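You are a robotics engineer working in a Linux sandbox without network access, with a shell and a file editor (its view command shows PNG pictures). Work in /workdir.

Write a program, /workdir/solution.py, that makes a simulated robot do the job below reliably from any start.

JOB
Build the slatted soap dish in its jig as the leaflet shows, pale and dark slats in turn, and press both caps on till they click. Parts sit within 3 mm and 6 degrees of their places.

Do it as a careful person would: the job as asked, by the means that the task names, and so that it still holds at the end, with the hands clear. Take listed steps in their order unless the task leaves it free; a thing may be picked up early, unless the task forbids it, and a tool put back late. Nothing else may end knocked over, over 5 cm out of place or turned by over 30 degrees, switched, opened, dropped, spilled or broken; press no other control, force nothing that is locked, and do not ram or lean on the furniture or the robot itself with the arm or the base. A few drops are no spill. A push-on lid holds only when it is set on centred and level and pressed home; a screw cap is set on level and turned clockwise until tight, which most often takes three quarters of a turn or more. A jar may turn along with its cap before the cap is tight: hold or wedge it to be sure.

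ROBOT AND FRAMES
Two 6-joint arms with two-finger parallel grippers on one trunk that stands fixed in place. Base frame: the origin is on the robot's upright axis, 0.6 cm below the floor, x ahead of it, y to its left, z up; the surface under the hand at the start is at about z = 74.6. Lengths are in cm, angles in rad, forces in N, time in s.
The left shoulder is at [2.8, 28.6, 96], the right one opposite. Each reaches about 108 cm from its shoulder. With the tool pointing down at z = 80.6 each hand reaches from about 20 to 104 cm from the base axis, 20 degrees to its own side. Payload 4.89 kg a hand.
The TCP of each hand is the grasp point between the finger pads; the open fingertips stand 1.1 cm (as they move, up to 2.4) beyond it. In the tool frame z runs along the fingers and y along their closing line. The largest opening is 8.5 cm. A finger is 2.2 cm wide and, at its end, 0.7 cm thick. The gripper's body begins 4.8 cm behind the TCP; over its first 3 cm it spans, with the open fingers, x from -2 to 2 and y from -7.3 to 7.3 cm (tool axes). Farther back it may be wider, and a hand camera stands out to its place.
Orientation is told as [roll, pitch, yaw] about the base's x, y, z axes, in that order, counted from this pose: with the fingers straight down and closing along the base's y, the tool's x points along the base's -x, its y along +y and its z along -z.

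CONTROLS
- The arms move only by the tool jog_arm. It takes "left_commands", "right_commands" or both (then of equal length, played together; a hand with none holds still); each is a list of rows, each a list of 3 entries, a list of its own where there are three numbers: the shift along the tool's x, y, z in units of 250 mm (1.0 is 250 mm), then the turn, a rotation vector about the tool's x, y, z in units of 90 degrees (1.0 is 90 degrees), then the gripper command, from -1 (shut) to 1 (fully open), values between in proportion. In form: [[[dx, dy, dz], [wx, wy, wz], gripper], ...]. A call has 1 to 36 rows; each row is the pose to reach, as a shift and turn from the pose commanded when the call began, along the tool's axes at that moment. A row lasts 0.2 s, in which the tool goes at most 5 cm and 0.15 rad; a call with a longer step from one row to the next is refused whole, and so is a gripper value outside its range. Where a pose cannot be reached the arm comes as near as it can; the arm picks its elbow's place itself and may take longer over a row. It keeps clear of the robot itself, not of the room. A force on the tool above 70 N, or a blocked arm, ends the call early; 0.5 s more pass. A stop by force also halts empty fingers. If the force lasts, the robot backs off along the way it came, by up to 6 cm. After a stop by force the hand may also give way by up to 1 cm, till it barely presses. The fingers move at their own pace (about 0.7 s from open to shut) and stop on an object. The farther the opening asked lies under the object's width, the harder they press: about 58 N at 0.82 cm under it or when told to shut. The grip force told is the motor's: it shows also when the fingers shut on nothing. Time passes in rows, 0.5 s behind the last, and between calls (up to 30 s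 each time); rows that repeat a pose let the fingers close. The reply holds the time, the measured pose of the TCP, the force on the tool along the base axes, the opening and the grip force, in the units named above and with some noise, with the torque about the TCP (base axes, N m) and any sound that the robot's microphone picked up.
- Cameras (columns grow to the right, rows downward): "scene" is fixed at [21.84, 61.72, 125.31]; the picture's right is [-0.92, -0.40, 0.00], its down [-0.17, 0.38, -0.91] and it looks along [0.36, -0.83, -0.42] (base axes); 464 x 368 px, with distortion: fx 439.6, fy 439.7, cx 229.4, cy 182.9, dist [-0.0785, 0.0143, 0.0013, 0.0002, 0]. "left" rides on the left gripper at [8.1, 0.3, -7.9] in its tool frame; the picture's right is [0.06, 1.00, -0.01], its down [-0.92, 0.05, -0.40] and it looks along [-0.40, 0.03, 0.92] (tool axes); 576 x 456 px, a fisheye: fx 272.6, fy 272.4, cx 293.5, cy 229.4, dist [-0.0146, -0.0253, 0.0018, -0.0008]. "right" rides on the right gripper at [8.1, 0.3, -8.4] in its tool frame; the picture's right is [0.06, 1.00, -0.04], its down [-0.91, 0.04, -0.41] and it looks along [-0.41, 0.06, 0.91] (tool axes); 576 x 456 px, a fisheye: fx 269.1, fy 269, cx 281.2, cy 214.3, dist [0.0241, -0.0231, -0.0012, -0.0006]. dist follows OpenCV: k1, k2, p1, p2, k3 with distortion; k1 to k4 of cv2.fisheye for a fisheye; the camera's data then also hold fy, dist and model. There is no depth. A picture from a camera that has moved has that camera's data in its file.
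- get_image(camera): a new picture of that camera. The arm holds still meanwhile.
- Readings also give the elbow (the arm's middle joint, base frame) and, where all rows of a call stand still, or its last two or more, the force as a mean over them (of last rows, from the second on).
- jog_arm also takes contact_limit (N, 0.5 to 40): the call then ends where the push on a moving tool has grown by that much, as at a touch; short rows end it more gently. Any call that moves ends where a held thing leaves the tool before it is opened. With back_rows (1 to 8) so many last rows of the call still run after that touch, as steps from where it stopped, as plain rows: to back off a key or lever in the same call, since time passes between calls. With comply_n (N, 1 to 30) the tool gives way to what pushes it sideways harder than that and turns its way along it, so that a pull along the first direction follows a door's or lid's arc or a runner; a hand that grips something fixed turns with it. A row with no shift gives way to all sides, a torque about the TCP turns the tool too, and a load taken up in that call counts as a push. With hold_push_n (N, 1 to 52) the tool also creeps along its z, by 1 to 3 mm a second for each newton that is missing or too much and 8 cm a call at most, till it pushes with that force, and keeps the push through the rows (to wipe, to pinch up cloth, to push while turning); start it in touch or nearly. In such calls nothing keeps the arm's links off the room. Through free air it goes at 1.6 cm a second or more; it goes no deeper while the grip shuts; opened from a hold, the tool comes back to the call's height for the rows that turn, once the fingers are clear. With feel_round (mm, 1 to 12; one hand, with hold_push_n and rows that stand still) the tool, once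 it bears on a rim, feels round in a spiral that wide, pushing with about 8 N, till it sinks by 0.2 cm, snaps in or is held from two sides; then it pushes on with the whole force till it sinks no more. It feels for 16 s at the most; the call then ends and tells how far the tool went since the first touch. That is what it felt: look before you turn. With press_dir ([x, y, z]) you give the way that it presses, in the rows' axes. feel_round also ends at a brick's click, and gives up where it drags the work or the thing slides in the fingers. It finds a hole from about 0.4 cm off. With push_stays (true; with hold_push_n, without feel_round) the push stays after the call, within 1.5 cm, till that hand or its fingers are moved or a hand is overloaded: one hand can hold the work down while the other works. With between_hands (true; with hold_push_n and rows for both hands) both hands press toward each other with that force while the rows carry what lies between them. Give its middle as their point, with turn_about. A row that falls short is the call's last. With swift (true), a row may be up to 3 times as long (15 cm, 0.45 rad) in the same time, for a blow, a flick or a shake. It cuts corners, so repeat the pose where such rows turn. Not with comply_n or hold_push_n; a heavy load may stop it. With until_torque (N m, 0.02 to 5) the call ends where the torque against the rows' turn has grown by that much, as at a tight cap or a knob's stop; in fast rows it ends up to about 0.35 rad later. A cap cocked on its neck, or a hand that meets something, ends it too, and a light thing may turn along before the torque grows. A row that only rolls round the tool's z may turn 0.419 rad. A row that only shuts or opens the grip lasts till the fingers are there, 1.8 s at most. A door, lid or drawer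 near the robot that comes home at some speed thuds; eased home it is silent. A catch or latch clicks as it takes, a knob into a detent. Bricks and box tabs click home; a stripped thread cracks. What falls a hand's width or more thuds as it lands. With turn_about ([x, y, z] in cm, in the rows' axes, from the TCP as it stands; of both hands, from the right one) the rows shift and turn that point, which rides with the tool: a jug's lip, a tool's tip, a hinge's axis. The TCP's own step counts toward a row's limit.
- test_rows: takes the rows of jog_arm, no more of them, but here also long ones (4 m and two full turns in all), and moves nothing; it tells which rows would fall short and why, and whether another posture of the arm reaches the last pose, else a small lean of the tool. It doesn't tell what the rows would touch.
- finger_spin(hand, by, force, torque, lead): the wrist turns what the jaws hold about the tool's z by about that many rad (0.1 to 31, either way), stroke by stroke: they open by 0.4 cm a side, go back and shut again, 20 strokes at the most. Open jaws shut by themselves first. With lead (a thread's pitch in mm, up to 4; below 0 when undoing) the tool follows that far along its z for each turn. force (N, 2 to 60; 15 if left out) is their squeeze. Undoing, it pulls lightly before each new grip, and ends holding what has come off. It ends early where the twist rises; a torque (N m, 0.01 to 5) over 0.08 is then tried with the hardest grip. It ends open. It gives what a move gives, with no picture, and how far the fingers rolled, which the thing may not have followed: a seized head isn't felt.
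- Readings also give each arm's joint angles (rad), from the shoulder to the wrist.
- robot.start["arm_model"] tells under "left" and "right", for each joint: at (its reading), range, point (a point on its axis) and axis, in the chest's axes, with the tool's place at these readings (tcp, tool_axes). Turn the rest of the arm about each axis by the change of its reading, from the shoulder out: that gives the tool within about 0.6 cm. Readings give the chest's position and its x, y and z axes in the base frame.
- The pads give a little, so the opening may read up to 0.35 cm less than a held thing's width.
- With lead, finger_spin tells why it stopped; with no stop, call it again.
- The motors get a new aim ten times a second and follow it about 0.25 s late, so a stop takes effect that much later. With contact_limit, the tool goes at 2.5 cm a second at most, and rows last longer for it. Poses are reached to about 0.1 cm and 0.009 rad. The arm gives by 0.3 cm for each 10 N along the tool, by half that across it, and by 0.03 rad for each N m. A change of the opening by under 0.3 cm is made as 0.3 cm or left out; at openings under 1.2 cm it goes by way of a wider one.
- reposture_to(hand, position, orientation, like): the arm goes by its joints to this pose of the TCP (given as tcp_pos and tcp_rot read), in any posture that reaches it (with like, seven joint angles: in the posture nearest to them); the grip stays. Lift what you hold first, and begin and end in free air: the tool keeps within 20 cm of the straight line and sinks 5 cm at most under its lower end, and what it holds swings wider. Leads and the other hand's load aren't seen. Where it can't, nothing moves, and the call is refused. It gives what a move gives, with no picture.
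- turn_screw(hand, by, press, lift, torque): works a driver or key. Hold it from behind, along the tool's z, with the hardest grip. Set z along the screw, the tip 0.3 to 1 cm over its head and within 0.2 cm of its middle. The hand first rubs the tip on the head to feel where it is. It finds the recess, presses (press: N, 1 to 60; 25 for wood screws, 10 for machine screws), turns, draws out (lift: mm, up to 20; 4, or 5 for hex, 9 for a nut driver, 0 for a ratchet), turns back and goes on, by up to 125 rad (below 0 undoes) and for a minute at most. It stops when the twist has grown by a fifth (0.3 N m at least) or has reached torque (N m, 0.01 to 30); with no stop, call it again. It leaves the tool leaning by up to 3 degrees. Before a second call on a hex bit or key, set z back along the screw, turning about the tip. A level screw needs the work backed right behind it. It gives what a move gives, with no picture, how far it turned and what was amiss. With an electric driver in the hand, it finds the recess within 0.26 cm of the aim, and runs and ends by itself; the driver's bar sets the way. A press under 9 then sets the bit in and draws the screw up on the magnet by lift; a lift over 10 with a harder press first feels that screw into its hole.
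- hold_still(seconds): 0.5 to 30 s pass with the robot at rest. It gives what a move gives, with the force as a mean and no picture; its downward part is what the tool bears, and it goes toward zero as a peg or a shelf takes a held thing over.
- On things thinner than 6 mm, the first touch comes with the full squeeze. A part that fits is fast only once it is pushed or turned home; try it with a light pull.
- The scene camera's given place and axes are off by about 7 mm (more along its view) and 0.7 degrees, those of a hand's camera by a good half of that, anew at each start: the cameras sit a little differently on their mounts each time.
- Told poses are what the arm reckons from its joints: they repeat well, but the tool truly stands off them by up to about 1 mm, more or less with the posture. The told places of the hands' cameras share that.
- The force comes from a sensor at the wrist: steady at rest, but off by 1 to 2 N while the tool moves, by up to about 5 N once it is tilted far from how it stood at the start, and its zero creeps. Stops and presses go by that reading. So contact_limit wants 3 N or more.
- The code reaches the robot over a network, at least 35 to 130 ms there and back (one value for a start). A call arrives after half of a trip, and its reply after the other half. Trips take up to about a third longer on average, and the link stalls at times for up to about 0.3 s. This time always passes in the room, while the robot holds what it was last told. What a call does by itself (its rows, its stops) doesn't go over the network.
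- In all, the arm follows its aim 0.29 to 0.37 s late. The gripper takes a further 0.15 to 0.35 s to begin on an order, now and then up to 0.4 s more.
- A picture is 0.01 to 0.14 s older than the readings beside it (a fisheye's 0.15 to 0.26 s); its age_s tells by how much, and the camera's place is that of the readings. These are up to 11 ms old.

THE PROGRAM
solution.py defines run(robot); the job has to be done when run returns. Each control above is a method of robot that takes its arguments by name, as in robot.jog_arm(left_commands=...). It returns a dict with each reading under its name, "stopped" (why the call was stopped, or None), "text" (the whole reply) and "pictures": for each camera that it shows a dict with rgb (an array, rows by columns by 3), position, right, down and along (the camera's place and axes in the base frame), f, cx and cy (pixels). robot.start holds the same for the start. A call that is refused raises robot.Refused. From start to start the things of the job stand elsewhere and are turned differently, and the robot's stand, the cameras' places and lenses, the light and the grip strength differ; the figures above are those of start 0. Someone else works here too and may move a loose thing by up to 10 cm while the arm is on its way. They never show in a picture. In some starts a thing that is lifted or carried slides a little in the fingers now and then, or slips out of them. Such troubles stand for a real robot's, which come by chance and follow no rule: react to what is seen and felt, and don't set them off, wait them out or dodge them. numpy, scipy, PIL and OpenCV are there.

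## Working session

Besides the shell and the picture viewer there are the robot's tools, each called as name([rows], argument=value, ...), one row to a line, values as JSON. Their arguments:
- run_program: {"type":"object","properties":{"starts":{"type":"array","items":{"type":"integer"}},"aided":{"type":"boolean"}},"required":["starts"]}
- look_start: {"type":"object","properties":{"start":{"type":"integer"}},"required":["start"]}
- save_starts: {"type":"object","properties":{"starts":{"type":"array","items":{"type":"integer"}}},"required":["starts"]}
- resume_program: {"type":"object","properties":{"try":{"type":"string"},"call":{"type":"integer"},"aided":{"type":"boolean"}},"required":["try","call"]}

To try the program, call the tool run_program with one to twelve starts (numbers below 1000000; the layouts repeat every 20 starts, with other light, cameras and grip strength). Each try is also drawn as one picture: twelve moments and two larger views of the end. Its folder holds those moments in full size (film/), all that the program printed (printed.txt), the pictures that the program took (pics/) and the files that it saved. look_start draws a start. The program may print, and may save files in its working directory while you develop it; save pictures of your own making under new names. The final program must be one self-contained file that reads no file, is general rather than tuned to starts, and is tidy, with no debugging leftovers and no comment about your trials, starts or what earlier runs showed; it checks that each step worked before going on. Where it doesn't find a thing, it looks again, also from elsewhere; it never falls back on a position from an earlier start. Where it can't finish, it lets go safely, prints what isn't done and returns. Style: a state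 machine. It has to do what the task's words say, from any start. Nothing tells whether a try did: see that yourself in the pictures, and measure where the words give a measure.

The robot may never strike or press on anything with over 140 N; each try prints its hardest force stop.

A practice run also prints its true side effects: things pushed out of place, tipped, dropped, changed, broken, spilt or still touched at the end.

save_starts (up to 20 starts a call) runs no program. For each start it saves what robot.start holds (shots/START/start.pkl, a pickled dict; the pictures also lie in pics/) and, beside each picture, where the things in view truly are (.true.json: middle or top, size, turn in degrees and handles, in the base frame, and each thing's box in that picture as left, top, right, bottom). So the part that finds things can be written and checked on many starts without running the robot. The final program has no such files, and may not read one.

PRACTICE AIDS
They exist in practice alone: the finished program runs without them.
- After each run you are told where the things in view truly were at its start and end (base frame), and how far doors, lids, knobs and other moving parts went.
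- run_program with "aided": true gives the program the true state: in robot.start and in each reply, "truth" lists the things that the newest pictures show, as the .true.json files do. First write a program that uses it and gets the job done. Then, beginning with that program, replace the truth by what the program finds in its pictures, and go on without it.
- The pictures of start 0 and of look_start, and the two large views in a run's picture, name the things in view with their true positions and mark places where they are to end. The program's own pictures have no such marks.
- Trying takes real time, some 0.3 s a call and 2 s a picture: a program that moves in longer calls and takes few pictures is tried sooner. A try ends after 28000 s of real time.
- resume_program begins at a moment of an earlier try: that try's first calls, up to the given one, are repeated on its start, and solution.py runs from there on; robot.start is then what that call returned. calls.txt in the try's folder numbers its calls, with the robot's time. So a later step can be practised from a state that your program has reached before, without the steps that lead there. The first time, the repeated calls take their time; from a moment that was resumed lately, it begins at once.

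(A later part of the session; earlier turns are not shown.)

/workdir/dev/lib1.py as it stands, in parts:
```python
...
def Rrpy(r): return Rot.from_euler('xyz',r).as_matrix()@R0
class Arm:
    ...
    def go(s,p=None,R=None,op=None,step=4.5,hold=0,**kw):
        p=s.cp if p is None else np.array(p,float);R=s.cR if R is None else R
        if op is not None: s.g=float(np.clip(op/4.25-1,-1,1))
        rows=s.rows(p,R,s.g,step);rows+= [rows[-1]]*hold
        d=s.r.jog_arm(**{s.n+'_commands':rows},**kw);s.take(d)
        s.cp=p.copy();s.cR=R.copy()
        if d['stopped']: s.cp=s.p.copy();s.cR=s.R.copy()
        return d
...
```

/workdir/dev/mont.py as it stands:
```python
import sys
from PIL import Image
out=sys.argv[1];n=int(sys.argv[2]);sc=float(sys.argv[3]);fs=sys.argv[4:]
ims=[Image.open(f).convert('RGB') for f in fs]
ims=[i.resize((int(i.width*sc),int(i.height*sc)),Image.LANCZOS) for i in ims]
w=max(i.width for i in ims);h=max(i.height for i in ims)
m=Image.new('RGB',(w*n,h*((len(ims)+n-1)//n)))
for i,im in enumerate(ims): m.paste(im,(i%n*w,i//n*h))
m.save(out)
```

run_program(starts=[0,1,2,3,4,5,6,7,8,9], aided=true)

```text
start 0: the program ran to its end; ended at 95 s after 63 calls; force stops 0; side effects: none; picture: runs/006_start0/film.png
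truly, at the start (base frame, cm): spacer bead middle [47.6, 0.4, 75.1], turned -53.0 degrees; spacer bead middle [60.5, 17.2, 75.9], turned -104.0 degrees; pale slat middle [59.6, -34.4, 76.0], turned -34.0 degrees; spacer bead middle [61.6, -18.0, 75.9], turned -75.0 degrees; spacer bead middle [77.6, -7.3, 75.9], turned -110.0 degrees; dark slat middle [46.1, -45.7, 75.9], turned 136.0 degrees; spacer bead middle [59.1, -8.8, 75.9], turned 85.0 degrees; spacer bead middle [78.1, -10.5, 75.9], turned -15.0 degrees; pale slat middle [70.9, -32.6, 76.0], turned 58.0 degrees; spacer bead middle [74.1, 4.1, 75.9], turned -46.0 degrees; spacer bead middle [54.3, 4.9, 75.9], turned -153.0 degrees; dark slat middle [75.3, -49.3, 76.0], turned 90.0 degrees; dowel cap middle [66.8, 17.4, 76.2], turned -88.0 degrees; dowel cap middle [79.3, -18.6, 76.2], turned -25.0 degrees; dowelled slat middle [65.2, -20.9, 80.7], turned -94.0 degrees; soap dish work board middle [65.2, -20.9, 75.7], turned -94.0 degrees
truly, at the end (base frame, cm): spacer bead middle [47.6, 0.4, 75.1], turned -53.0 degrees; spacer bead middle [60.5, 17.2, 75.9], turned -104.0 degrees; pale slat middle [59.6, -34.4, 76.0], turned -34.0 degrees; spacer bead middle [61.6, -18.0, 75.9], turned -75.0 degrees; spacer bead middle [77.6, -7.3, 75.9], turned -110.0 degrees; dark slat middle [46.1, -45.7, 75.9], turned 136.0 degrees; spacer bead middle [59.1, -8.8, 75.9], turned 85.0 degrees; spacer bead middle [78.1, -10.5, 75.9], turned -15.0 degrees; pale slat middle [70.9, -32.6, 76.0], turned 58.0 degrees; spacer bead middle [74.1, 4.1, 75.9], turned -46.0 degrees; spacer bead middle [54.3, 4.9, 75.9], turned -153.0 degrees; dark slat middle [75.3, -49.3, 76.0], turned 90.0 degrees; dowel cap middle [66.8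, 17.4, 76.2], turned -88.0 degrees; dowel cap middle [79.3, -18.6, 76.2], turned -25.0 degrees; dowelled slat middle [65.2, -20.9, 80.7], turned -94.0 degrees; soap dish work board middle [65.2, -20.9, 75.7], turned -94.0 degrees

start 1: the program ran to its end; ended at 89 s after 63 calls; force stops 0; side effects: none; picture: runs/006_start1/film.png
truly, at the start (base frame, cm): spacer bead middle [79.6, 19.2, 74.4], turned 8.0 degrees; spacer bead middle [67.3, 9.1, 74.4], turned 90.0 degrees; pale slat middle [67.5, -19.7, 74.4], turned 118.0 degrees; spacer bead middle [94.6, -5.0, 74.4], turned -76.0 degrees; spacer bead middle [82.5, 17.2, 74.4], turned 13.0 degrees; dark slat middle [68.0, -47.4, 74.4], turned 89.0 degrees; spacer bead middle [84.6, -14.5, 74.4], turned -109.0 degrees; spacer bead middle [81.5, 3.9, 74.4], turned -146.0 degrees; pale slat middle [90.2, -44.3, 74.4], turned -158.0 degrees; spacer bead middle [71.0, -0.7, 74.4], turned -86.0 degrees; spacer bead middle [73.8, -8.8, 74.4], turned -23.0 degrees; dark slat middle [85.4, -10.3, 74.4], turned -54.0 degrees; dowel cap middle [89.6, -21.4, 74.6], turned -155.0 degrees; dowel cap middle [83.4, 1.8, 74.6], turned 31.0 degrees; dowelled slat middle [80.2, -16.7, 78.9], turned -90.0 degrees; soap dish work board middle [80.2, -16.7, 74.2], turned -90.0 degrees
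truly, at the end (base frame, cm): spacer bead middle [79.6, 19.2, 74.4], turned 8.0 degrees; spacer bead middle [67.3, 9.1, 74.4], turned 90.0 degrees; pale slat middle [67.5, -19.7, 74.4], turned 118.0 degrees; spacer bead middle [94.6, -5.0, 74.4], turned -76.0 degrees; spacer bead middle [82.5, 17.2, 74.4], turned 13.0 degrees; dark slat middle [68.0, -47.4, 74.4], turned 89.0 degrees; spacer bead middle [84.6, -14.5, 74.4], turned -109.0 degrees; spacer bead middle [81.5, 3.9, 74.4], turned -146.0 degrees; pale slat middle [90.2, -44.3, 74.4], turned -158.0 degrees; spacer bead middle [71.0, -0.7, 74.4], turned -86.0 degrees; spacer bead middle [73.8, -8.8, 74.4], turned -23.0 degrees; dark slat middle [85.4, -10.3, 74.4], turned -54.0 degrees; dowel cap middle [89.6, -21.4, 74.6], turned -155.0 degrees; dowel cap middle [83.4, 1.8, 74.6], turned 31.0 degrees; dowelled slat middle [80.2, -16.7, 78.9], turned -90.0 degrees; soap dish work board middle [80.2, -16.7, 74.2], turned -90.0 degrees

start 2: the program ran to its end; ended at 92 s after 63 calls; force stops 0; side effects: none; picture: runs/006_start2/film.png
truly, at the start (base frame, cm): spacer bead middle [89.1, 4.3, 74.6], turned 13.0 degrees; spacer bead middle [92.3, -28.1, 74.6], turned 132.0 degrees; pale slat middle [66.5, -47.1, 74.7], turned -101.0 degrees; spacer bead middle [74.2, -2.9, 74.6], turned 48.0 degrees; spacer bead middle [70.9, -32.0, 74.6], turned -126.0 degrees; dark slat middle [88.2, -44.6, 74.7], turned -3.0 degrees; spacer bead middle [76.5, -13.1, 74.6], turned -8.0 degrees; spacer bead middle [63.6, -23.8, 73.7], turned 107.0 degrees; pale slat middle [75.7, -59.7, 74.7], turned -110.0 degrees; spacer bead middle [91.2, -37.7, 74.6], turned 172.0 degrees; spacer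 bead middle [74.4, 5.0, 74.6], turned 141.0 degrees; dark slat middle [89.4, -52.2, 74.7], turned -46.0 degrees; dowel cap middle [88.3, -25.4, 74.8], turned 76.0 degrees; dowel cap middle [98.1, -34.4, 74.8], turned -131.0 degrees; dowelled slat middle [82.2, -29.1, 79.5], turned -94.0 degrees; soap dish work board middle [82.2, -29.1, 74.4], turned -94.0 degrees
truly, at the end (base frame, cm): spacer bead middle [92.3, -28.1, 74.6], turned 132.0 degrees; pale slat middle [66.5, -47.1, 74.7], turned -101.0 degrees; spacer bead middle [74.2, -2.9, 74.6], turned 48.0 degrees; spacer bead middle [70.9, -32.0, 74.6], turned -126.0 degrees; dark slat middle [88.2, -44.6, 74.7], turned -3.0 degrees; spacer bead middle [76.5, -13.1, 74.6], turned -8.0 degrees; spacer bead middle [63.6, -23.8, 73.7], turned 107.0 degrees; pale slat middle [75.7, -59.7, 74.7], turned -110.0 degrees; spacer bead middle [91.2, -37.7, 74.6], turned 172.0 degrees; spacer bead middle [74.4, 5.0, 74.6], turned 141.0 degrees; dark slat middle [89.4, -52.2, 74.7], turned -46.0 degrees; dowel cap middle [88.3, -25.4, 74.8], turned 76.0 degrees; dowel cap middle [98.1, -34.4, 74.8], turned -131.0 degrees; dowelled slat middle [82.2, -29.1, 79.5], turned -94.0 degrees; soap dish work board middle [82.2, -29.1, 74.4], turned -94.0 degrees

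start 3: the program ran to its end; ended at 88 s after 63 calls; force stops 0; side effects: none; picture: runs/006_start3/film.png
truly, at the start (base frame, cm): spacer bead middle [65.8, 31.8, 74.4], turned -150.0 degrees; spacer bead middle [85.5, -3.0, 74.4], turned -168.0 degrees; pale slat middle [72.8, -29.1, 74.4], turned 47.0 degrees; spacer bead middle [62.3, 3.4, 74.4], turned -85.0 degrees; spacer bead middle [61.9, -1.1, 74.4], turned 178.0 degrees; dark slat middle [57.2, -12.3, 74.4], turned -173.0 degrees; spacer bead middle [57.3, -8.7, 74.4], turned -92.0 degrees; spacer bead middle [76.4, 33.2, 74.4], turned -168.0 degrees; pale slat middle [82.5, -14.5, 74.4], turned 16.0 degrees; spacer bead middle [81.1, -2.9, 74.4], turned 114.0 degrees; spacer bead middle [80.9, 13.4, 74.4], turned 24.0 degrees; dark slat middle [82.0, -23.9, 74.4], turned -27.0 degrees; dowel cap middle [65.9, -2.7, 74.6], turned 8.0 degrees; dowel cap middle [59.7, 32.9, 74.6], turned -21.0 degrees; dowelled slat middle [73.0, -5.3, 79.2], turned -88.0 degrees; soap dish work board middle [73.0, -5.3, 74.2], turned -88.0 degrees
truly, at the end (base frame, cm): spacer bead middle [65.8, 31.8, 74.4], turned -150.0 degrees; spacer bead middle [85.5, -3.0, 74.4], turned -168.0 degrees; pale slat middle [72.8, -29.1, 74.4], turned 47.0 degrees; spacer bead middle [62.3, 3.4, 74.4], turned -85.0 degrees; spacer bead middle [61.9, -1.1, 74.4], turned 178.0 degrees; dark slat middle [57.2, -12.3, 74.4], turned -173.0 degrees; spacer bead middle [57.3, -8.7, 74.4], turned -92.0 degrees; spacer bead middle [76.4, 33.2, 74.4], turned -168.0 degrees; pale slat middle [82.5, -14.5, 74.4], turned 16.0 degrees; spacer bead middle [81.1, -2.9, 74.4], turned 114.0 degrees; spacer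 bead middle [80.9, 13.4, 74.4], turned 24.0 degrees; dark slat middle [82.0, -23.9, 74.4], turned -27.0 degrees; dowel cap middle [65.9, -2.7, 74.6], turned 8.0 degrees; dowel cap middle [59.7, 32.9, 74.6], turned -21.0 degrees; dowelled slat middle [73.0, -5.3, 79.2], turned -88.0 degrees; soap dish work board middle [73.0, -5.3, 74.2], turned -88.0 degrees

start 4: the program ran to its end; ended at 89 s after 63 calls; force stops 0; side effects: none; picture: runs/006_start4/film.png
truly, at the start (base frame, cm): spacer bead middle [84.5, -22.6, 74.5], turned -57.0 degrees; spacer bead middle [66.7, 10.1, 74.5], turned -32.0 degrees; pale slat middle [83.7, -59.8, 74.5], turned -96.0 degrees; spacer bead middle [61.4, -0.5, 74.5], turned -72.0 degrees; spacer bead middle [76.2, -40.6, 74.5], turned -21.0 degrees; dark slat middle [86.2, -42.5, 74.5], turned 72.0 degrees; spacer bead middle [71.5, -25.4, 74.5], turned 153.0 degrees; spacer bead middle [64.7, -27.3, 74.5], turned -61.0 degrees; pale slat middle [61.4, -45.0, 74.5], turned 115.0 degrees; spacer bead middle [61.1, -32.1, 74.5], turned -90.0 degrees; spacer bead middle [87.6, -12.0, 74.5], turned -34.0 degrees; dark slat middle [84.5, -29.1, 74.5], turned -30.0 degrees; dowel cap middle [64.7, -34.5, 74.7], turned -85.0 degrees; dowel cap middle [65.0, -7.5, 74.7], turned 13.0 degrees
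truly, at the end (base frame, cm): spacer bead middle [84.5, -22.6, 74.5], turned -57.0 degrees; spacer bead middle [66.7, 10.1, 74.5], turned -32.0 degrees; pale slat middle [83.7, -59.8, 74.5], turned -96.0 degrees; spacer bead middle [61.4, -0.5, 74.5], turned -72.0 degrees; spacer bead middle [76.2, -40.6, 74.5], turned -21.0 degrees; dark slat middle [86.2, -42.5, 74.5], turned 72.0 degrees; spacer bead middle [71.5, -25.4, 74.5], turned 153.0 degrees; spacer bead middle [64.7, -27.3, 74.5], turned -61.0 degrees; pale slat middle [61.4, -45.0, 74.5], turned 115.0 degrees; spacer bead middle [61.1, -32.1, 74.5], turned -90.0 degrees; spacer bead middle [87.6, -12.0, 74.5], turned -34.0 degrees; dark slat middle [84.5, -29.1, 74.5], turned -30.0 degrees; dowel cap middle [64.7, -34.5, 74.7], turned -85.0 degrees; dowel cap middle [65.0, -7.5, 74.7], turned 13.0 degrees; dowelled slat middle [75.1, -28.6, 79.1], turned -92.0 degrees; soap dish work board middle [75.1, -28.6, 74.2], turned -92.0 degrees

start 5: the program ran to its end; ended at 91 s after 63 calls; force stops 0; side effects: none; picture: runs/006_start5/film.png
truly, at the start (base frame, cm): spacer bead middle [70.2, 1.0, 75.0], turned -31.0 degrees; spacer bead middle [93.0, -30.5, 75.0], turned 97.0 degrees; pale slat middle [87.9, -56.8, 75.0], turned 33.0 degrees; spacer bead middle [83.3, 10.7, 75.0], turned -47.0 degrees; spacer bead middle [86.9, -29.9, 75.0], turned 166.0 degrees; dark slat middle [77.1, -41.2, 75.0], turned -137.0 degrees; spacer bead middle [72.3, 8.1, 75.0], turned -82.0 degrees; spacer bead middle [83.8, 5.7, 75.0], turned 86.0 degrees; pale slat middle [69.3, -37.3, 75.0], turned 117.0 degrees; spacer bead middle [91.8, -0.3, 75.0], turned -162.0 degrees;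 spacer bead middle [87.8, -15.9, 75.0], turned 61.0 degrees; dark slat middle [69.5, -22.4, 75.0], turned 134.0 degrees; dowel cap middle [76.6, 10.5, 75.2], turned 163.0 degrees; dowel cap middle [94.2, -16.8, 75.2], turned -138.0 degrees; dowelled slat middle [82.3, -28.7, 79.8], turned -96.0 degrees
truly, at the end (base frame, cm): spacer bead middle [70.2, 1.0, 75.0], turned -31.0 degrees; spacer bead middle [93.0, -30.5, 75.0], turned 97.0 degrees; pale slat middle [87.9, -56.8, 75.0], turned 33.0 degrees; spacer bead middle [83.3, 10.7, 75.0], turned -47.0 degrees; spacer bead middle [86.9, -29.9, 75.0], turned 166.0 degrees; dark slat middle [77.1, -41.2, 75.0], turned -137.0 degrees; spacer bead middle [72.3, 8.1, 75.0], turned -82.0 degrees; spacer bead middle [83.8, 5.7, 75.0], turned 86.0 degrees; pale slat middle [69.3, -37.3, 75.0], turned 117.0 degrees; spacer bead middle [91.8, -0.3, 75.0], turned -162.0 degrees; spacer bead middle [87.8, -15.9, 75.0], turned 61.0 degrees; dark slat middle [69.5, -22.4, 75.0], turned 134.0 degrees; dowel cap middle [76.6, 10.5, 75.2], turned 163.0 degrees; dowel cap middle [94.2, -16.8, 75.2], turned -138.0 degrees; dowelled slat middle [82.3, -28.7, 79.8], turned -96.0 degrees; soap dish work board middle [82.3, -28.7, 74.8], turned -96.0 degrees

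start 6: the program ran to its end; ended at 90 s after 63 calls; force stops 0; side effects: none; picture: runs/006_start6/film.png
truly, at the start (base frame, cm): spacer bead middle [86.5, -30.8, 75.1], turned 172.0 degrees; spacer bead middle [75.9, -22.6, 75.1], turned 89.0 degrees; pale slat middle [64.7, -34.8, 75.1], turned -95.0 degrees; spacer bead middle [73.9, -28.5, 75.1], turned -177.0 degrees; spacer bead middle [87.7, -19.6, 75.1], turned -51.0 degrees; dark slat middle [68.3, -52.1, 75.1], turned 146.0 degrees; spacer bead middle [86.5, -25.2, 75.1], turned -140.0 degrees; spacer bead middle [88.6, -14.2, 75.1], turned -4.0 degrees; pale slat middle [86.6, -39.3, 75.1], turned 139.0 degrees; spacer bead middle [86.3, 9.1, 75.1], turned -128.0 degrees; spacer bead middle [94.1, -9.4, 75.1], turned 0.0 degrees; dark slat middle [94.4, -50.1, 75.1], turned -122.0 degrees; dowel cap middle [73.7, -16.8, 75.3], turned -37.0 degrees; dowel cap middle [88.7, -10.7, 75.3], turned -7.0 degrees; dowelled slat middle [82.3, -21.5, 79.9], turned -94.0 degrees; soap dish work board middle [82.3, -21.5, 74.8], turned -94.0 degrees
truly, at the end (base frame, cm): spacer bead middle [86.5, -30.8, 75.1], turned 172.0 degrees; spacer bead middle [75.9, -22.6, 75.1], turned 89.0 degrees; pale slat middle [64.7, -34.8, 75.1], turned -95.0 degrees; spacer bead middle [73.9, -28.5, 75.1], turned -177.0 degrees; spacer bead middle [87.7, -19.6, 75.1], turned -51.0 degrees; dark slat middle [68.3, -52.1, 75.1], turned 146.0 degrees; spacer bead middle [88.6, -14.2, 75.1], turned -4.0 degrees; pale slat middle [86.6, -39.3, 75.1], turned 139.0 degrees; spacer bead middle [86.3, 9.1, 75.1], turned -128.0 degrees; spacer bead middle [94.1, -9.4, 75.1], turned 0.0 degrees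; dark slat middle [94.4, -50.1, 75.1], turned -122.0 degrees; dowel cap middle [73.7, -16.8, 75.3], turned -37.0 degrees; dowel cap middle [88.7, -10.7, 75.3], turned -7.0 degrees; dowelled slat middle [82.3, -21.5, 79.9], turned -94.0 degrees; soap dish work board middle [82.3, -21.5, 74.8], turned -94.0 degrees

start 7: the program ran to its end; ended at 91 s after 63 calls; force stops 0; side effects: none; picture: runs/006_start7/film.png
truly, at the start (base frame, cm): spacer bead middle [59.3, -9.4, 75.5], turned 75.0 degrees; spacer bead middle [84.5, -18.5, 75.5], turned 25.0 degrees; pale slat middle [59.8, -28.1, 75.5], turned 89.0 degrees; spacer bead middle [62.7, -35.8, 75.5], turned 51.0 degrees; spacer bead middle [74.1, 9.7, 75.5], turned 104.0 degrees; dark slat middle [84.9, -32.4, 75.5], turned -113.0 degrees; spacer bead middle [57.8, -17.5, 75.5], turned -21.0 degrees; spacer bead middle [57.8, 7.2, 75.5], turned -30.0 degrees; pale slat middle [54.0, -42.5, 75.2], turned -58.0 degrees; spacer bead middle [70.0, -9.9, 75.5], turned 112.0 degrees; spacer bead middle [66.8, -10.3, 75.5], turned 24.0 degrees; dark slat middle [75.4, -44.4, 75.5], turned 165.0 degrees; dowel cap middle [77.0, -31.2, 75.7], turned 100.0 degrees; dowel cap middle [60.4, -3.0, 75.7], turned 58.0 degrees
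truly, at the end (base frame, cm): spacer bead middle [59.3, -9.4, 75.5], turned 75.0 degrees; spacer bead middle [84.5, -18.5, 75.5], turned 25.0 degrees; pale slat middle [59.8, -28.1, 75.5], turned 89.0 degrees; spacer bead middle [62.7, -35.8, 75.5], turned 51.0 degrees; spacer bead middle [74.1, 9.7, 75.5], turned 104.0 degrees; dark slat middle [84.9, -32.4, 75.5], turned -113.0 degrees; spacer bead middle [57.8, -17.5, 75.5], turned -21.0 degrees; spacer bead middle [57.8, 7.2, 75.5], turned -30.0 degrees; pale slat middle [54.0, -42.5, 75.2], turned -58.0 degrees; spacer bead middle [70.0, -9.9, 75.5], turned 112.0 degrees; spacer bead middle [66.8, -10.3, 75.5], turned 24.0 degrees; dark slat middle [75.4, -44.4, 75.5], turned 165.0 degrees; dowel cap middle [77.0, -31.2, 75.7], turned 100.0 degrees; dowel cap middle [60.4, -3.0, 75.7], turned 58.0 degrees; dowelled slat middle [72.9, -25.3, 80.2], turned -91.0 degrees; soap dish work board middle [72.9, -25.3, 75.2], turned -91.0 degrees

start 8: the program ran to its end; ended at 92 s after 63 calls; force stops 0; side effects: none; picture: runs/006_start8/film.png
truly, at the start (base frame, cm): spacer bead middle [58.4, -13.3, 75.4], turned -123.0 degrees; spacer bead middle [66.0, -19.9, 76.3], turned -81.0 degrees; pale slat middle [74.4, -44.1, 76.3], turned 79.0 degrees; spacer bead middle [65.7, -37.6, 76.3], turned 174.0 degrees; spacer bead middle [61.2, -14.2, 76.3], turned -150.0 degrees; dark slat middle [67.0, -26.0, 76.3], turned 144.0 degrees; spacer bead middle [80.5, 9.4, 76.3], turned -61.0 degrees; spacer bead middle [68.7, 10.8, 76.3], turned 8.0 degrees; pale slat middle [68.9, -57.8, 76.3], turned -87.0 degrees; spacer bead middle [84.7, -30.8, 76.3], turned 134.0 degrees; spacer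 bead middle [72.6, 8.4, 76.3], turned 58.0 degrees; dark slat middle [57.0, -41.5, 76.3], turned 36.0 degrees; dowel cap middle [91.1, -4.4, 76.5], turned -167.0 degrees; dowel cap middle [56.4, -28.4, 75.6], turned 40.0 degrees; dowelled slat middle [75.3, -25.5, 81.1], turned -97.0 degrees; soap dish work board middle [75.3, -25.5, 76.0], turned -97.0 degrees
truly, at the end (base frame, cm): spacer bead middle [58.4, -13.3, 75.4], turned -123.0 degrees; spacer bead middle [66.0, -19.9, 76.3], turned -81.0 degrees; pale slat middle [74.4, -44.1, 76.3], turned 79.0 degrees; spacer bead middle [65.7, -37.6, 76.3], turned 174.0 degrees; spacer bead middle [61.2, -14.2, 76.3], turned -150.0 degrees; dark slat middle [67.0, -26.0, 76.3], turned 144.0 degrees; spacer bead middle [80.5, 9.4, 76.3], turned -61.0 degrees; spacer bead middle [68.7, 10.8, 76.3], turned 8.0 degrees; pale slat middle [68.9, -57.8, 76.3], turned -87.0 degrees; spacer bead middle [84.7, -30.8, 76.3], turned 134.0 degrees; spacer bead middle [72.6, 8.4, 76.3], turned 58.0 degrees; dark slat middle [57.0, -41.5, 76.3], turned 36.0 degrees; dowel cap middle [91.1, -4.4, 76.5], turned -167.0 degrees; dowel cap middle [56.4, -28.4, 75.6], turned 40.0 degrees; dowelled slat middle [75.3, -25.5, 81.1], turned -97.0 degrees; soap dish work board middle [75.3, -25.5, 76.0], turned -97.0 degrees

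start 9: the program ran to its end; ended at 82 s after 55 calls; force stops 0; side effects: none; picture: runs/006_start9/film.png
truly, at the start (base frame, cm): spacer bead middle [60.8, -31.1, 74.4], turned 140.0 degrees; spacer bead middle [85.9, 14.7, 74.4], turned 105.0 degrees; pale slat middle [89.1, -31.7, 74.5], turned -81.0 degrees; spacer bead middle [80.4, -13.0, 74.4], turned 175.0 degrees; spacer bead middle [85.4, -15.5, 74.4], turned 28.0 degrees; dark slat middle [85.0, -5.2, 74.5], turned -176.0 degrees; spacer bead middle [62.4, 21.9, 74.4], turned -69.0 degrees; spacer bead middle [60.9, -1.8, 74.4], turned -81.0 degrees; pale slat middle [86.7, -24.1, 74.5], turned -169.0 degrees; spacer bead middle [71.8, 22.4, 74.4], turned -54.0 degrees; spacer bead middle [64.6, 10.5, 74.4], turned 98.0 degrees; dark slat middle [64.4, -19.5, 74.5], turned -44.0 degrees; dowel cap middle [88.9, -10.2, 74.6], turned -77.0 degrees; dowel cap middle [84.0, 5.6, 74.6], turned 55.0 degrees; dowelled slat middle [75.1, -13.6, 79.3], turned -86.0 degrees; soap dish work board middle [75.1, -13.6, 74.2], turned -86.0 degrees
truly, at the end (base frame, cm): spacer bead middle [60.8, -31.1, 74.4], turned 140.0 degrees; spacer bead middle [85.9, 14.7, 74.4], turned 105.0 degrees; pale slat middle [89.1, -31.7, 74.5], turned -81.0 degrees; spacer bead middle [80.4, -13.0, 74.4], turned 175.0 degrees; spacer bead middle [85.4, -15.5, 74.4], turned 28.0 degrees; dark slat middle [85.0, -5.2, 74.5], turned -176.0 degrees; spacer bead middle [62.4, 21.9, 74.4], turned -69.0 degrees; spacer bead middle [60.9, -1.8, 74.4], turned -81.0 degrees; pale slat middle [86.7, -24.1, 74.5], turned -169.0 degrees; spacer bead middle [71.8, 22.4, 74.4], turned -54.0 degrees;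 spacer bead middle [64.6, 10.5, 74.4], turned 98.0 degrees; dark slat middle [64.4, -19.5, 74.5], turned -44.0 degrees; dowel cap middle [88.9, -10.2, 74.6], turned -77.0 degrees; dowel cap middle [84.0, 5.6, 74.6], turned 55.0 degrees; dowelled slat middle [75.1, -13.6, 79.3], turned -86.0 degrees; soap dish work board middle [75.1, -13.6, 74.2], turned -86.0 degrees
```

```bash
cd /workdir; cp solution.py dev/collect.py; python dev/mont.py v/a.png 4 0.75 $(ls runs/006_start8/pics/*.png | sed -n '4,21p;27,28p')
```

```text
(no output)
```

View /workdir/v/a.png

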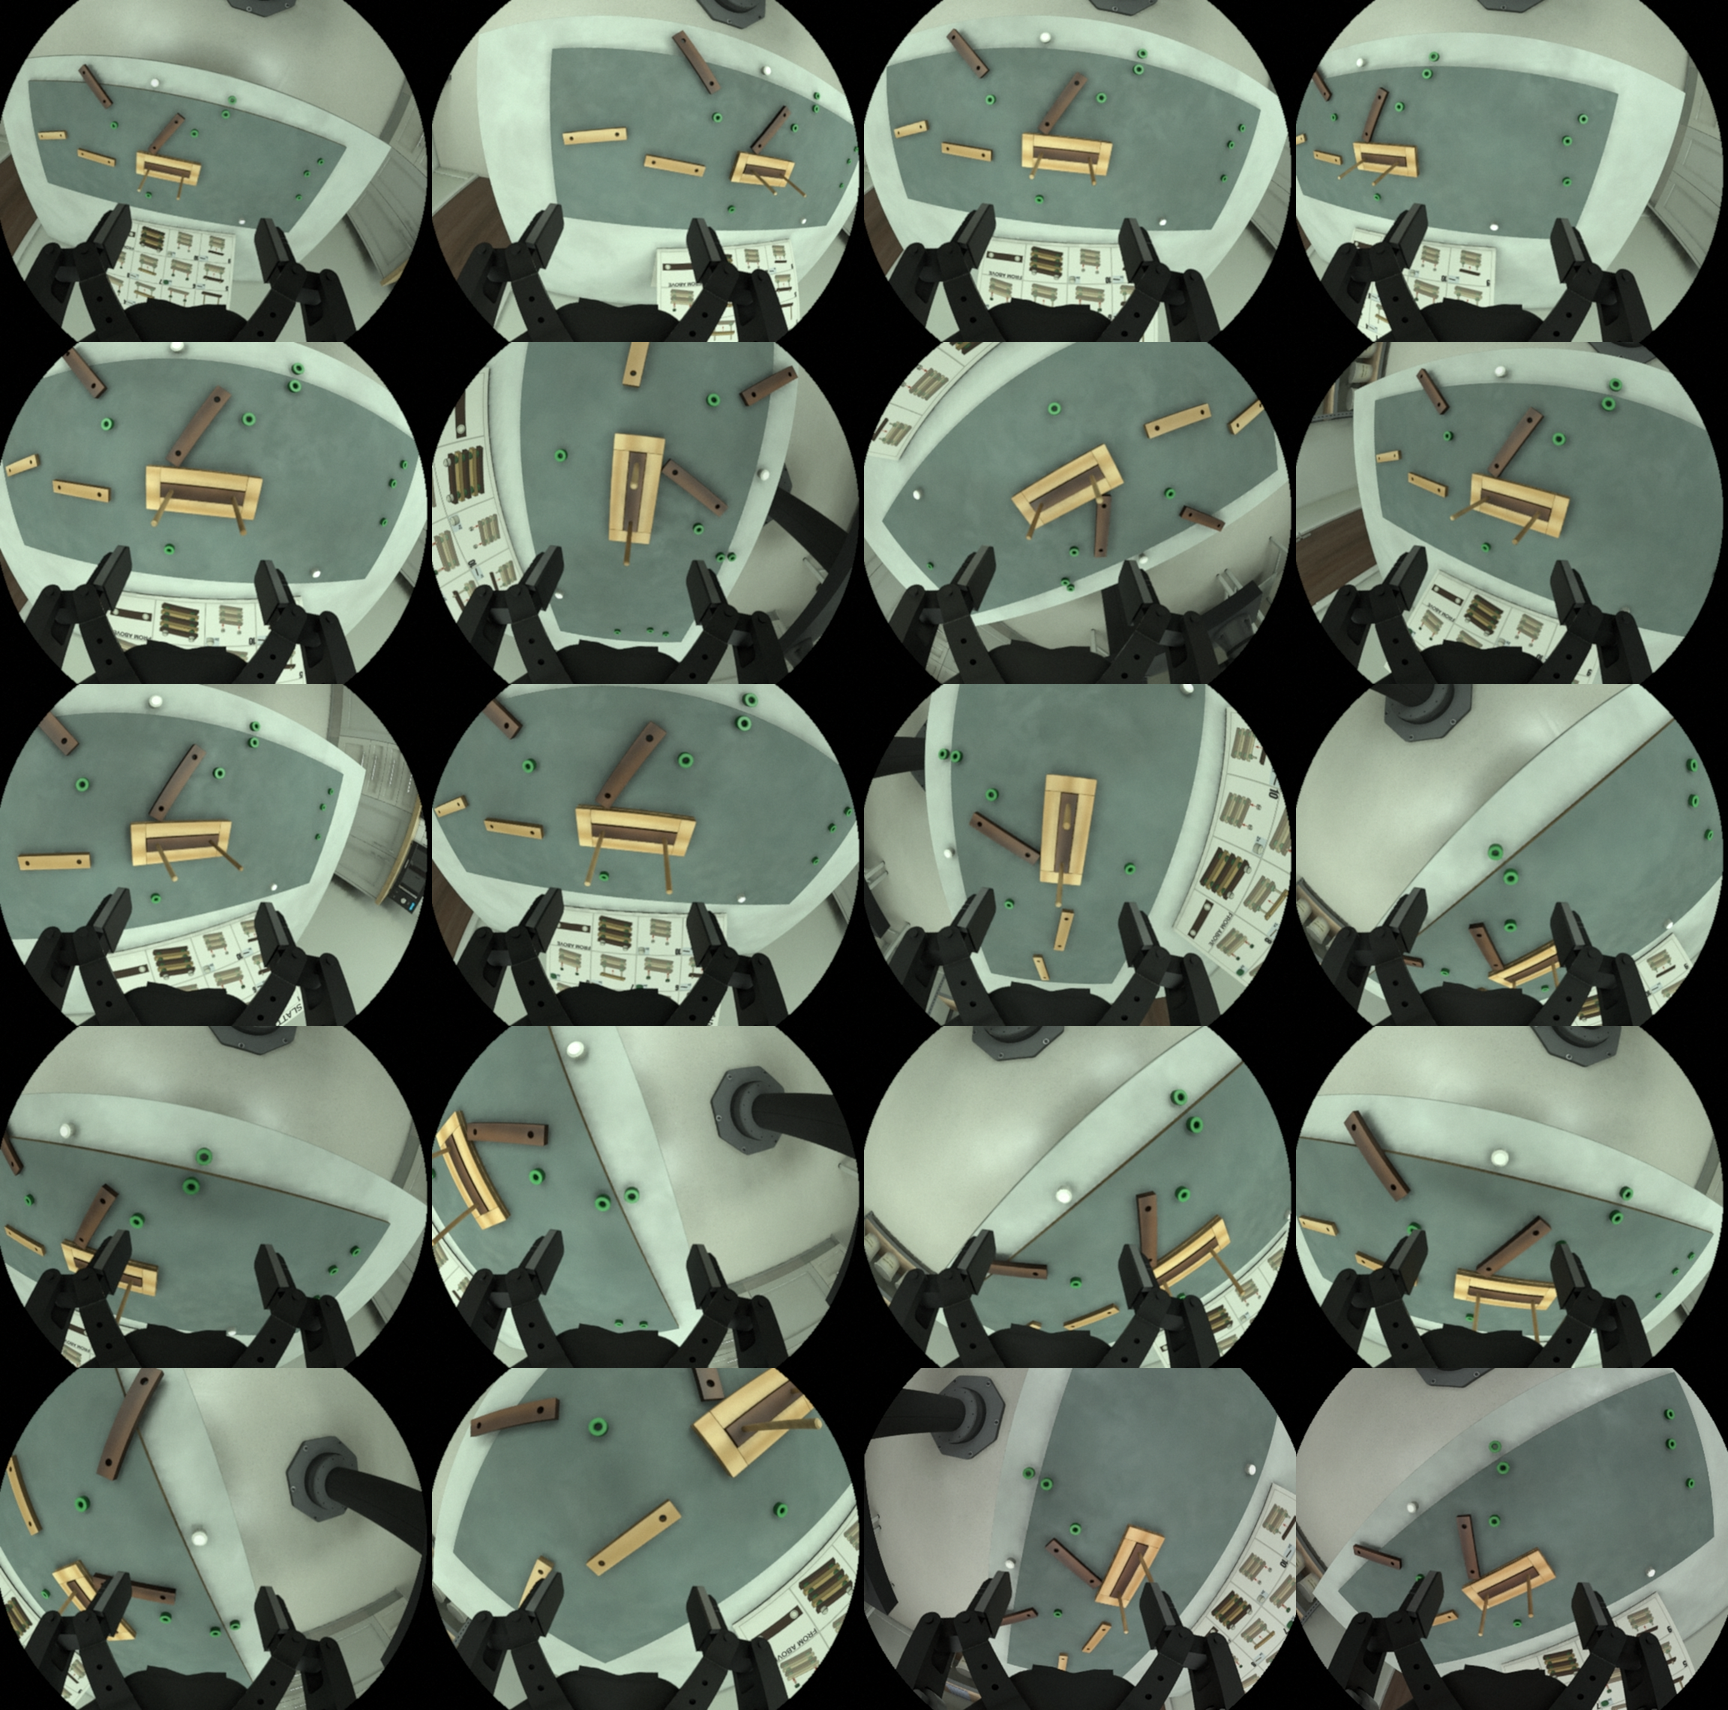

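```bash
cd /workdir; cat dev/lib1.py > solution.py; cat >> solution.py <<'E'
OUT=[]
def shot(a,tag,**kw):
    d=a.r.get_image(camera=a.n)
    OUT.append(dict(tag=tag,hand=a.n,pic=d['pictures'][a.n],truth=d['truth'],p=a.p,R=a.R,cp=a.cp,open=a.open,stopped=a.d['stopped'],q=a.d[a.n+'_joint angles'],**kw))
    return d['truth']
def Rz(a): return Rot.from_euler('z',a).as_matrix()
def sdist(p,t):
    a=np.radians(t['yaw']);d=p[:2]-t['centre'][:2];q=np.abs(Rz(-a)[:2,:2]@d)
    h=np.array(t['size'][:2])/2
    if t['name']=='dowelled slat': h=h+1.9
    if h[0]<1: return np.linalg.norm(d)-h[0]
    q=q-h;return np.linalg.norm(np.maximum(q,0))+min(q.max(),0)
def say(a,m):
    extra={k:v for k,v in a.d.items() if not k.startswith(('left','right','chest','text','truth','pict','clock','stopped'))}
    print(f"  {m}: t{a.d['clock']} p{a.p} F{a.F} op{a.open} gf{a.d[a.n+'_grip_force']}",(a.d['stopped'] or '')[:90],extra or '')
def run(robot):
  try: run2(robot)
  finally: pickle.dump(dict(start=robot.start,shots=OUT),open('log.pkl','wb'))
def run2(robot):
    a=Arm(robot,'right');l=Arm(robot,'left')
    l.go([45,48,105],Rrpy([0,0,0]))
    a.go([66,-20,102],Rrpy([0,0,0]),hold=2);T=shot(a,'first')
    J=[t for t in T if t['name']=='dowelled slat'][0];s=J['size'][0]/11
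    zb=J['foot_top_z'][0]-0.6*s
    c=np.array(J['centre'][:2]+[zb]);jy=np.radians(J['yaw']);M=Rz(jy+np.pi/2);u=Rz(jy)[:,0]
    for off,r in [((0,0,15.5),(0,0,0)),((0,0,15.5),(0,0,1.57)),((0,0,17),(0,0,2.5)),((-2,5,17),(-0.45,0,0)),((-2,-5,17),(0.45,0,0)),((-4,0,15),(0,-0.3,0)),((0,0,15.5),(0,0,-1.57))]:
        a.go(c+M@off,M@Rrpy(r),hold=2);shot(a,'jig')
    tip=zb+10.1*s;H=tip+2.4+2.5;level=zb+1.6*s
    todo=[t for t in T if t['name'] in('spacer bead','dowel cap','pale slat','dark slat')]
    seq=[]
    for n in ('pale slat','dark slat')*2: seq+=[('spacer bead',-1),('spacer bead',1),(n,0)]
    seq+=[('dowel cap',-1),('dowel cap',1)]
    for name,side in seq:
        best=None
        for t in todo:
            if t['name']!=name: continue
            ys=np.radians(np.arange(-90,91,10)) if side else [(np.radians(t['yaw'])+np.pi/2)%np.pi-np.pi/2]
            for y in ys:
                pts=[np.array(t['centre'])+Rz(y)@[i,j,0] for i in(-1.1,0,1.1) for j in(-2.2,-1.3,1.3,2.2)]
                cl=min(sdist(p,o) for p in pts for o in todo+[J] if o is not t)
                cl=min(cl,*[np.linalg.norm((np.array(t['centre'])+Rz(y)@[0,j,0]-c-k*4*s*u)[:2])-2.3 for j in np.arange(-6,7) for k in(-1,1)])
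                sc=min(cl,1)-abs(y)*0.02
                if best is None or sc>best[0]: best=(sc,t,y)
        _,t,y=best;todo.remove(t);print(name,side,t['centre'],round(best[0],2))
        a.go([*t['centre'][:2],H],Rrpy([0,0,y]),op=t['size'][1]+1.0,hold=1)
        T=shot(a,'over')
        t2=min([q for q in T if q['name']==name],key=lambda q:np.linalg.norm(np.array(q['centre'])-t['centre']))
        if np.linalg.norm(np.array(t2['centre'])-t['centre'])>0.3: print('MOVED',t2)
        t=t2;P=np.array([*t['centre'][:2],t['centre'][2]-t['size'][2]/2])
        a.go(P+[0,0,4.5]);a.go(P+[0,0,2.5],step=0.4,contact_limit=5);say(a,'down')
        a.go(op=0,hold=2);say(a,'shut');shot(a,'grip',name=name)
        a.go([*P[:2],H]);say(a,'lift')
        D=c+side*4*s*u;Ry=Rrpy([0,0,jy+np.pi])
        a.go([*D[:2],H],Ry,hold=2);say(a,'over')
        T=shot(a,'held',name=name)
        h=max([q for q in T if q['name']==name],key=lambda q:q['centre'][2]);print('  held',np.round(np.array(h['centre'])-a.p,2),h['tilt'],h['yaw'])
        off=np.array(h['centre'])-a.p
        if np.linalg.norm(off)>4: print('LOST');return
        z0=tip-off[2]+t['size'][2]/2
        a.go([*(a.cp+D-h['centre'])[:2],z0+0.4])
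        ok=False
        p0=a.cp.copy()
        for dx,dy in((0,0),(.15,0),(-.15,0),(0,.15),(0,-.15)):
            if dx or dy: a.go(p0+[dx,dy,0])
            a.go(a.cp-[0,0,1.2],step=0.12,contact_limit=3);say(a,f'thread depth {z0-a.p[2]:.2f}')
            if not a.d['stopped'] or name=='dowel cap' and z0-a.p[2]>0.25: ok=True;break
            a.go([*a.cp[:2],z0+0.4])
        if not ok: return
        zf=z0-(tip-level)
        if name=='dowel cap':
            shot(a,'capon')
            for k in range(14):
                a.go(a.cp-[0,0,0.15],hold=2);say(a,f'press gap {a.p[2]-zf:.2f}')
                if a.F[2]>45: break
            a.go([*a.cp[:2],a.p[2]])
        else:
            a.go([*a.cp[:2],zf-0.3],step=0.4,contact_limit=4);say(a,f'lower gap {a.p[2]-zf:.2f}')
        shot(a,'low',name=name)
        a.go(op=t['size'][1]+1.0,hold=2);say(a,'open')
        a.go([*a.cp[:2],H])
        if side>=0:
            a.go(c+M@[-6,0,15],M@Rrpy([0,-0.3,0]),op=8.5,hold=2);T=shot(a,'check')
            print('  ',[(q['name'][:8],np.round(M.T@(np.array(q['centre'])-c),1).tolist(),q['tilt']) for q in T if np.linalg.norm((np.array(q['centre'])-c)[:2])<4.6 and (q['centre'][2]>level or 'dowelled' in q['name'])])
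            level+=(0.9 if side else 1.0)*s
E
cp solution.py dev/aided1.py
```

```text
(no output)
```

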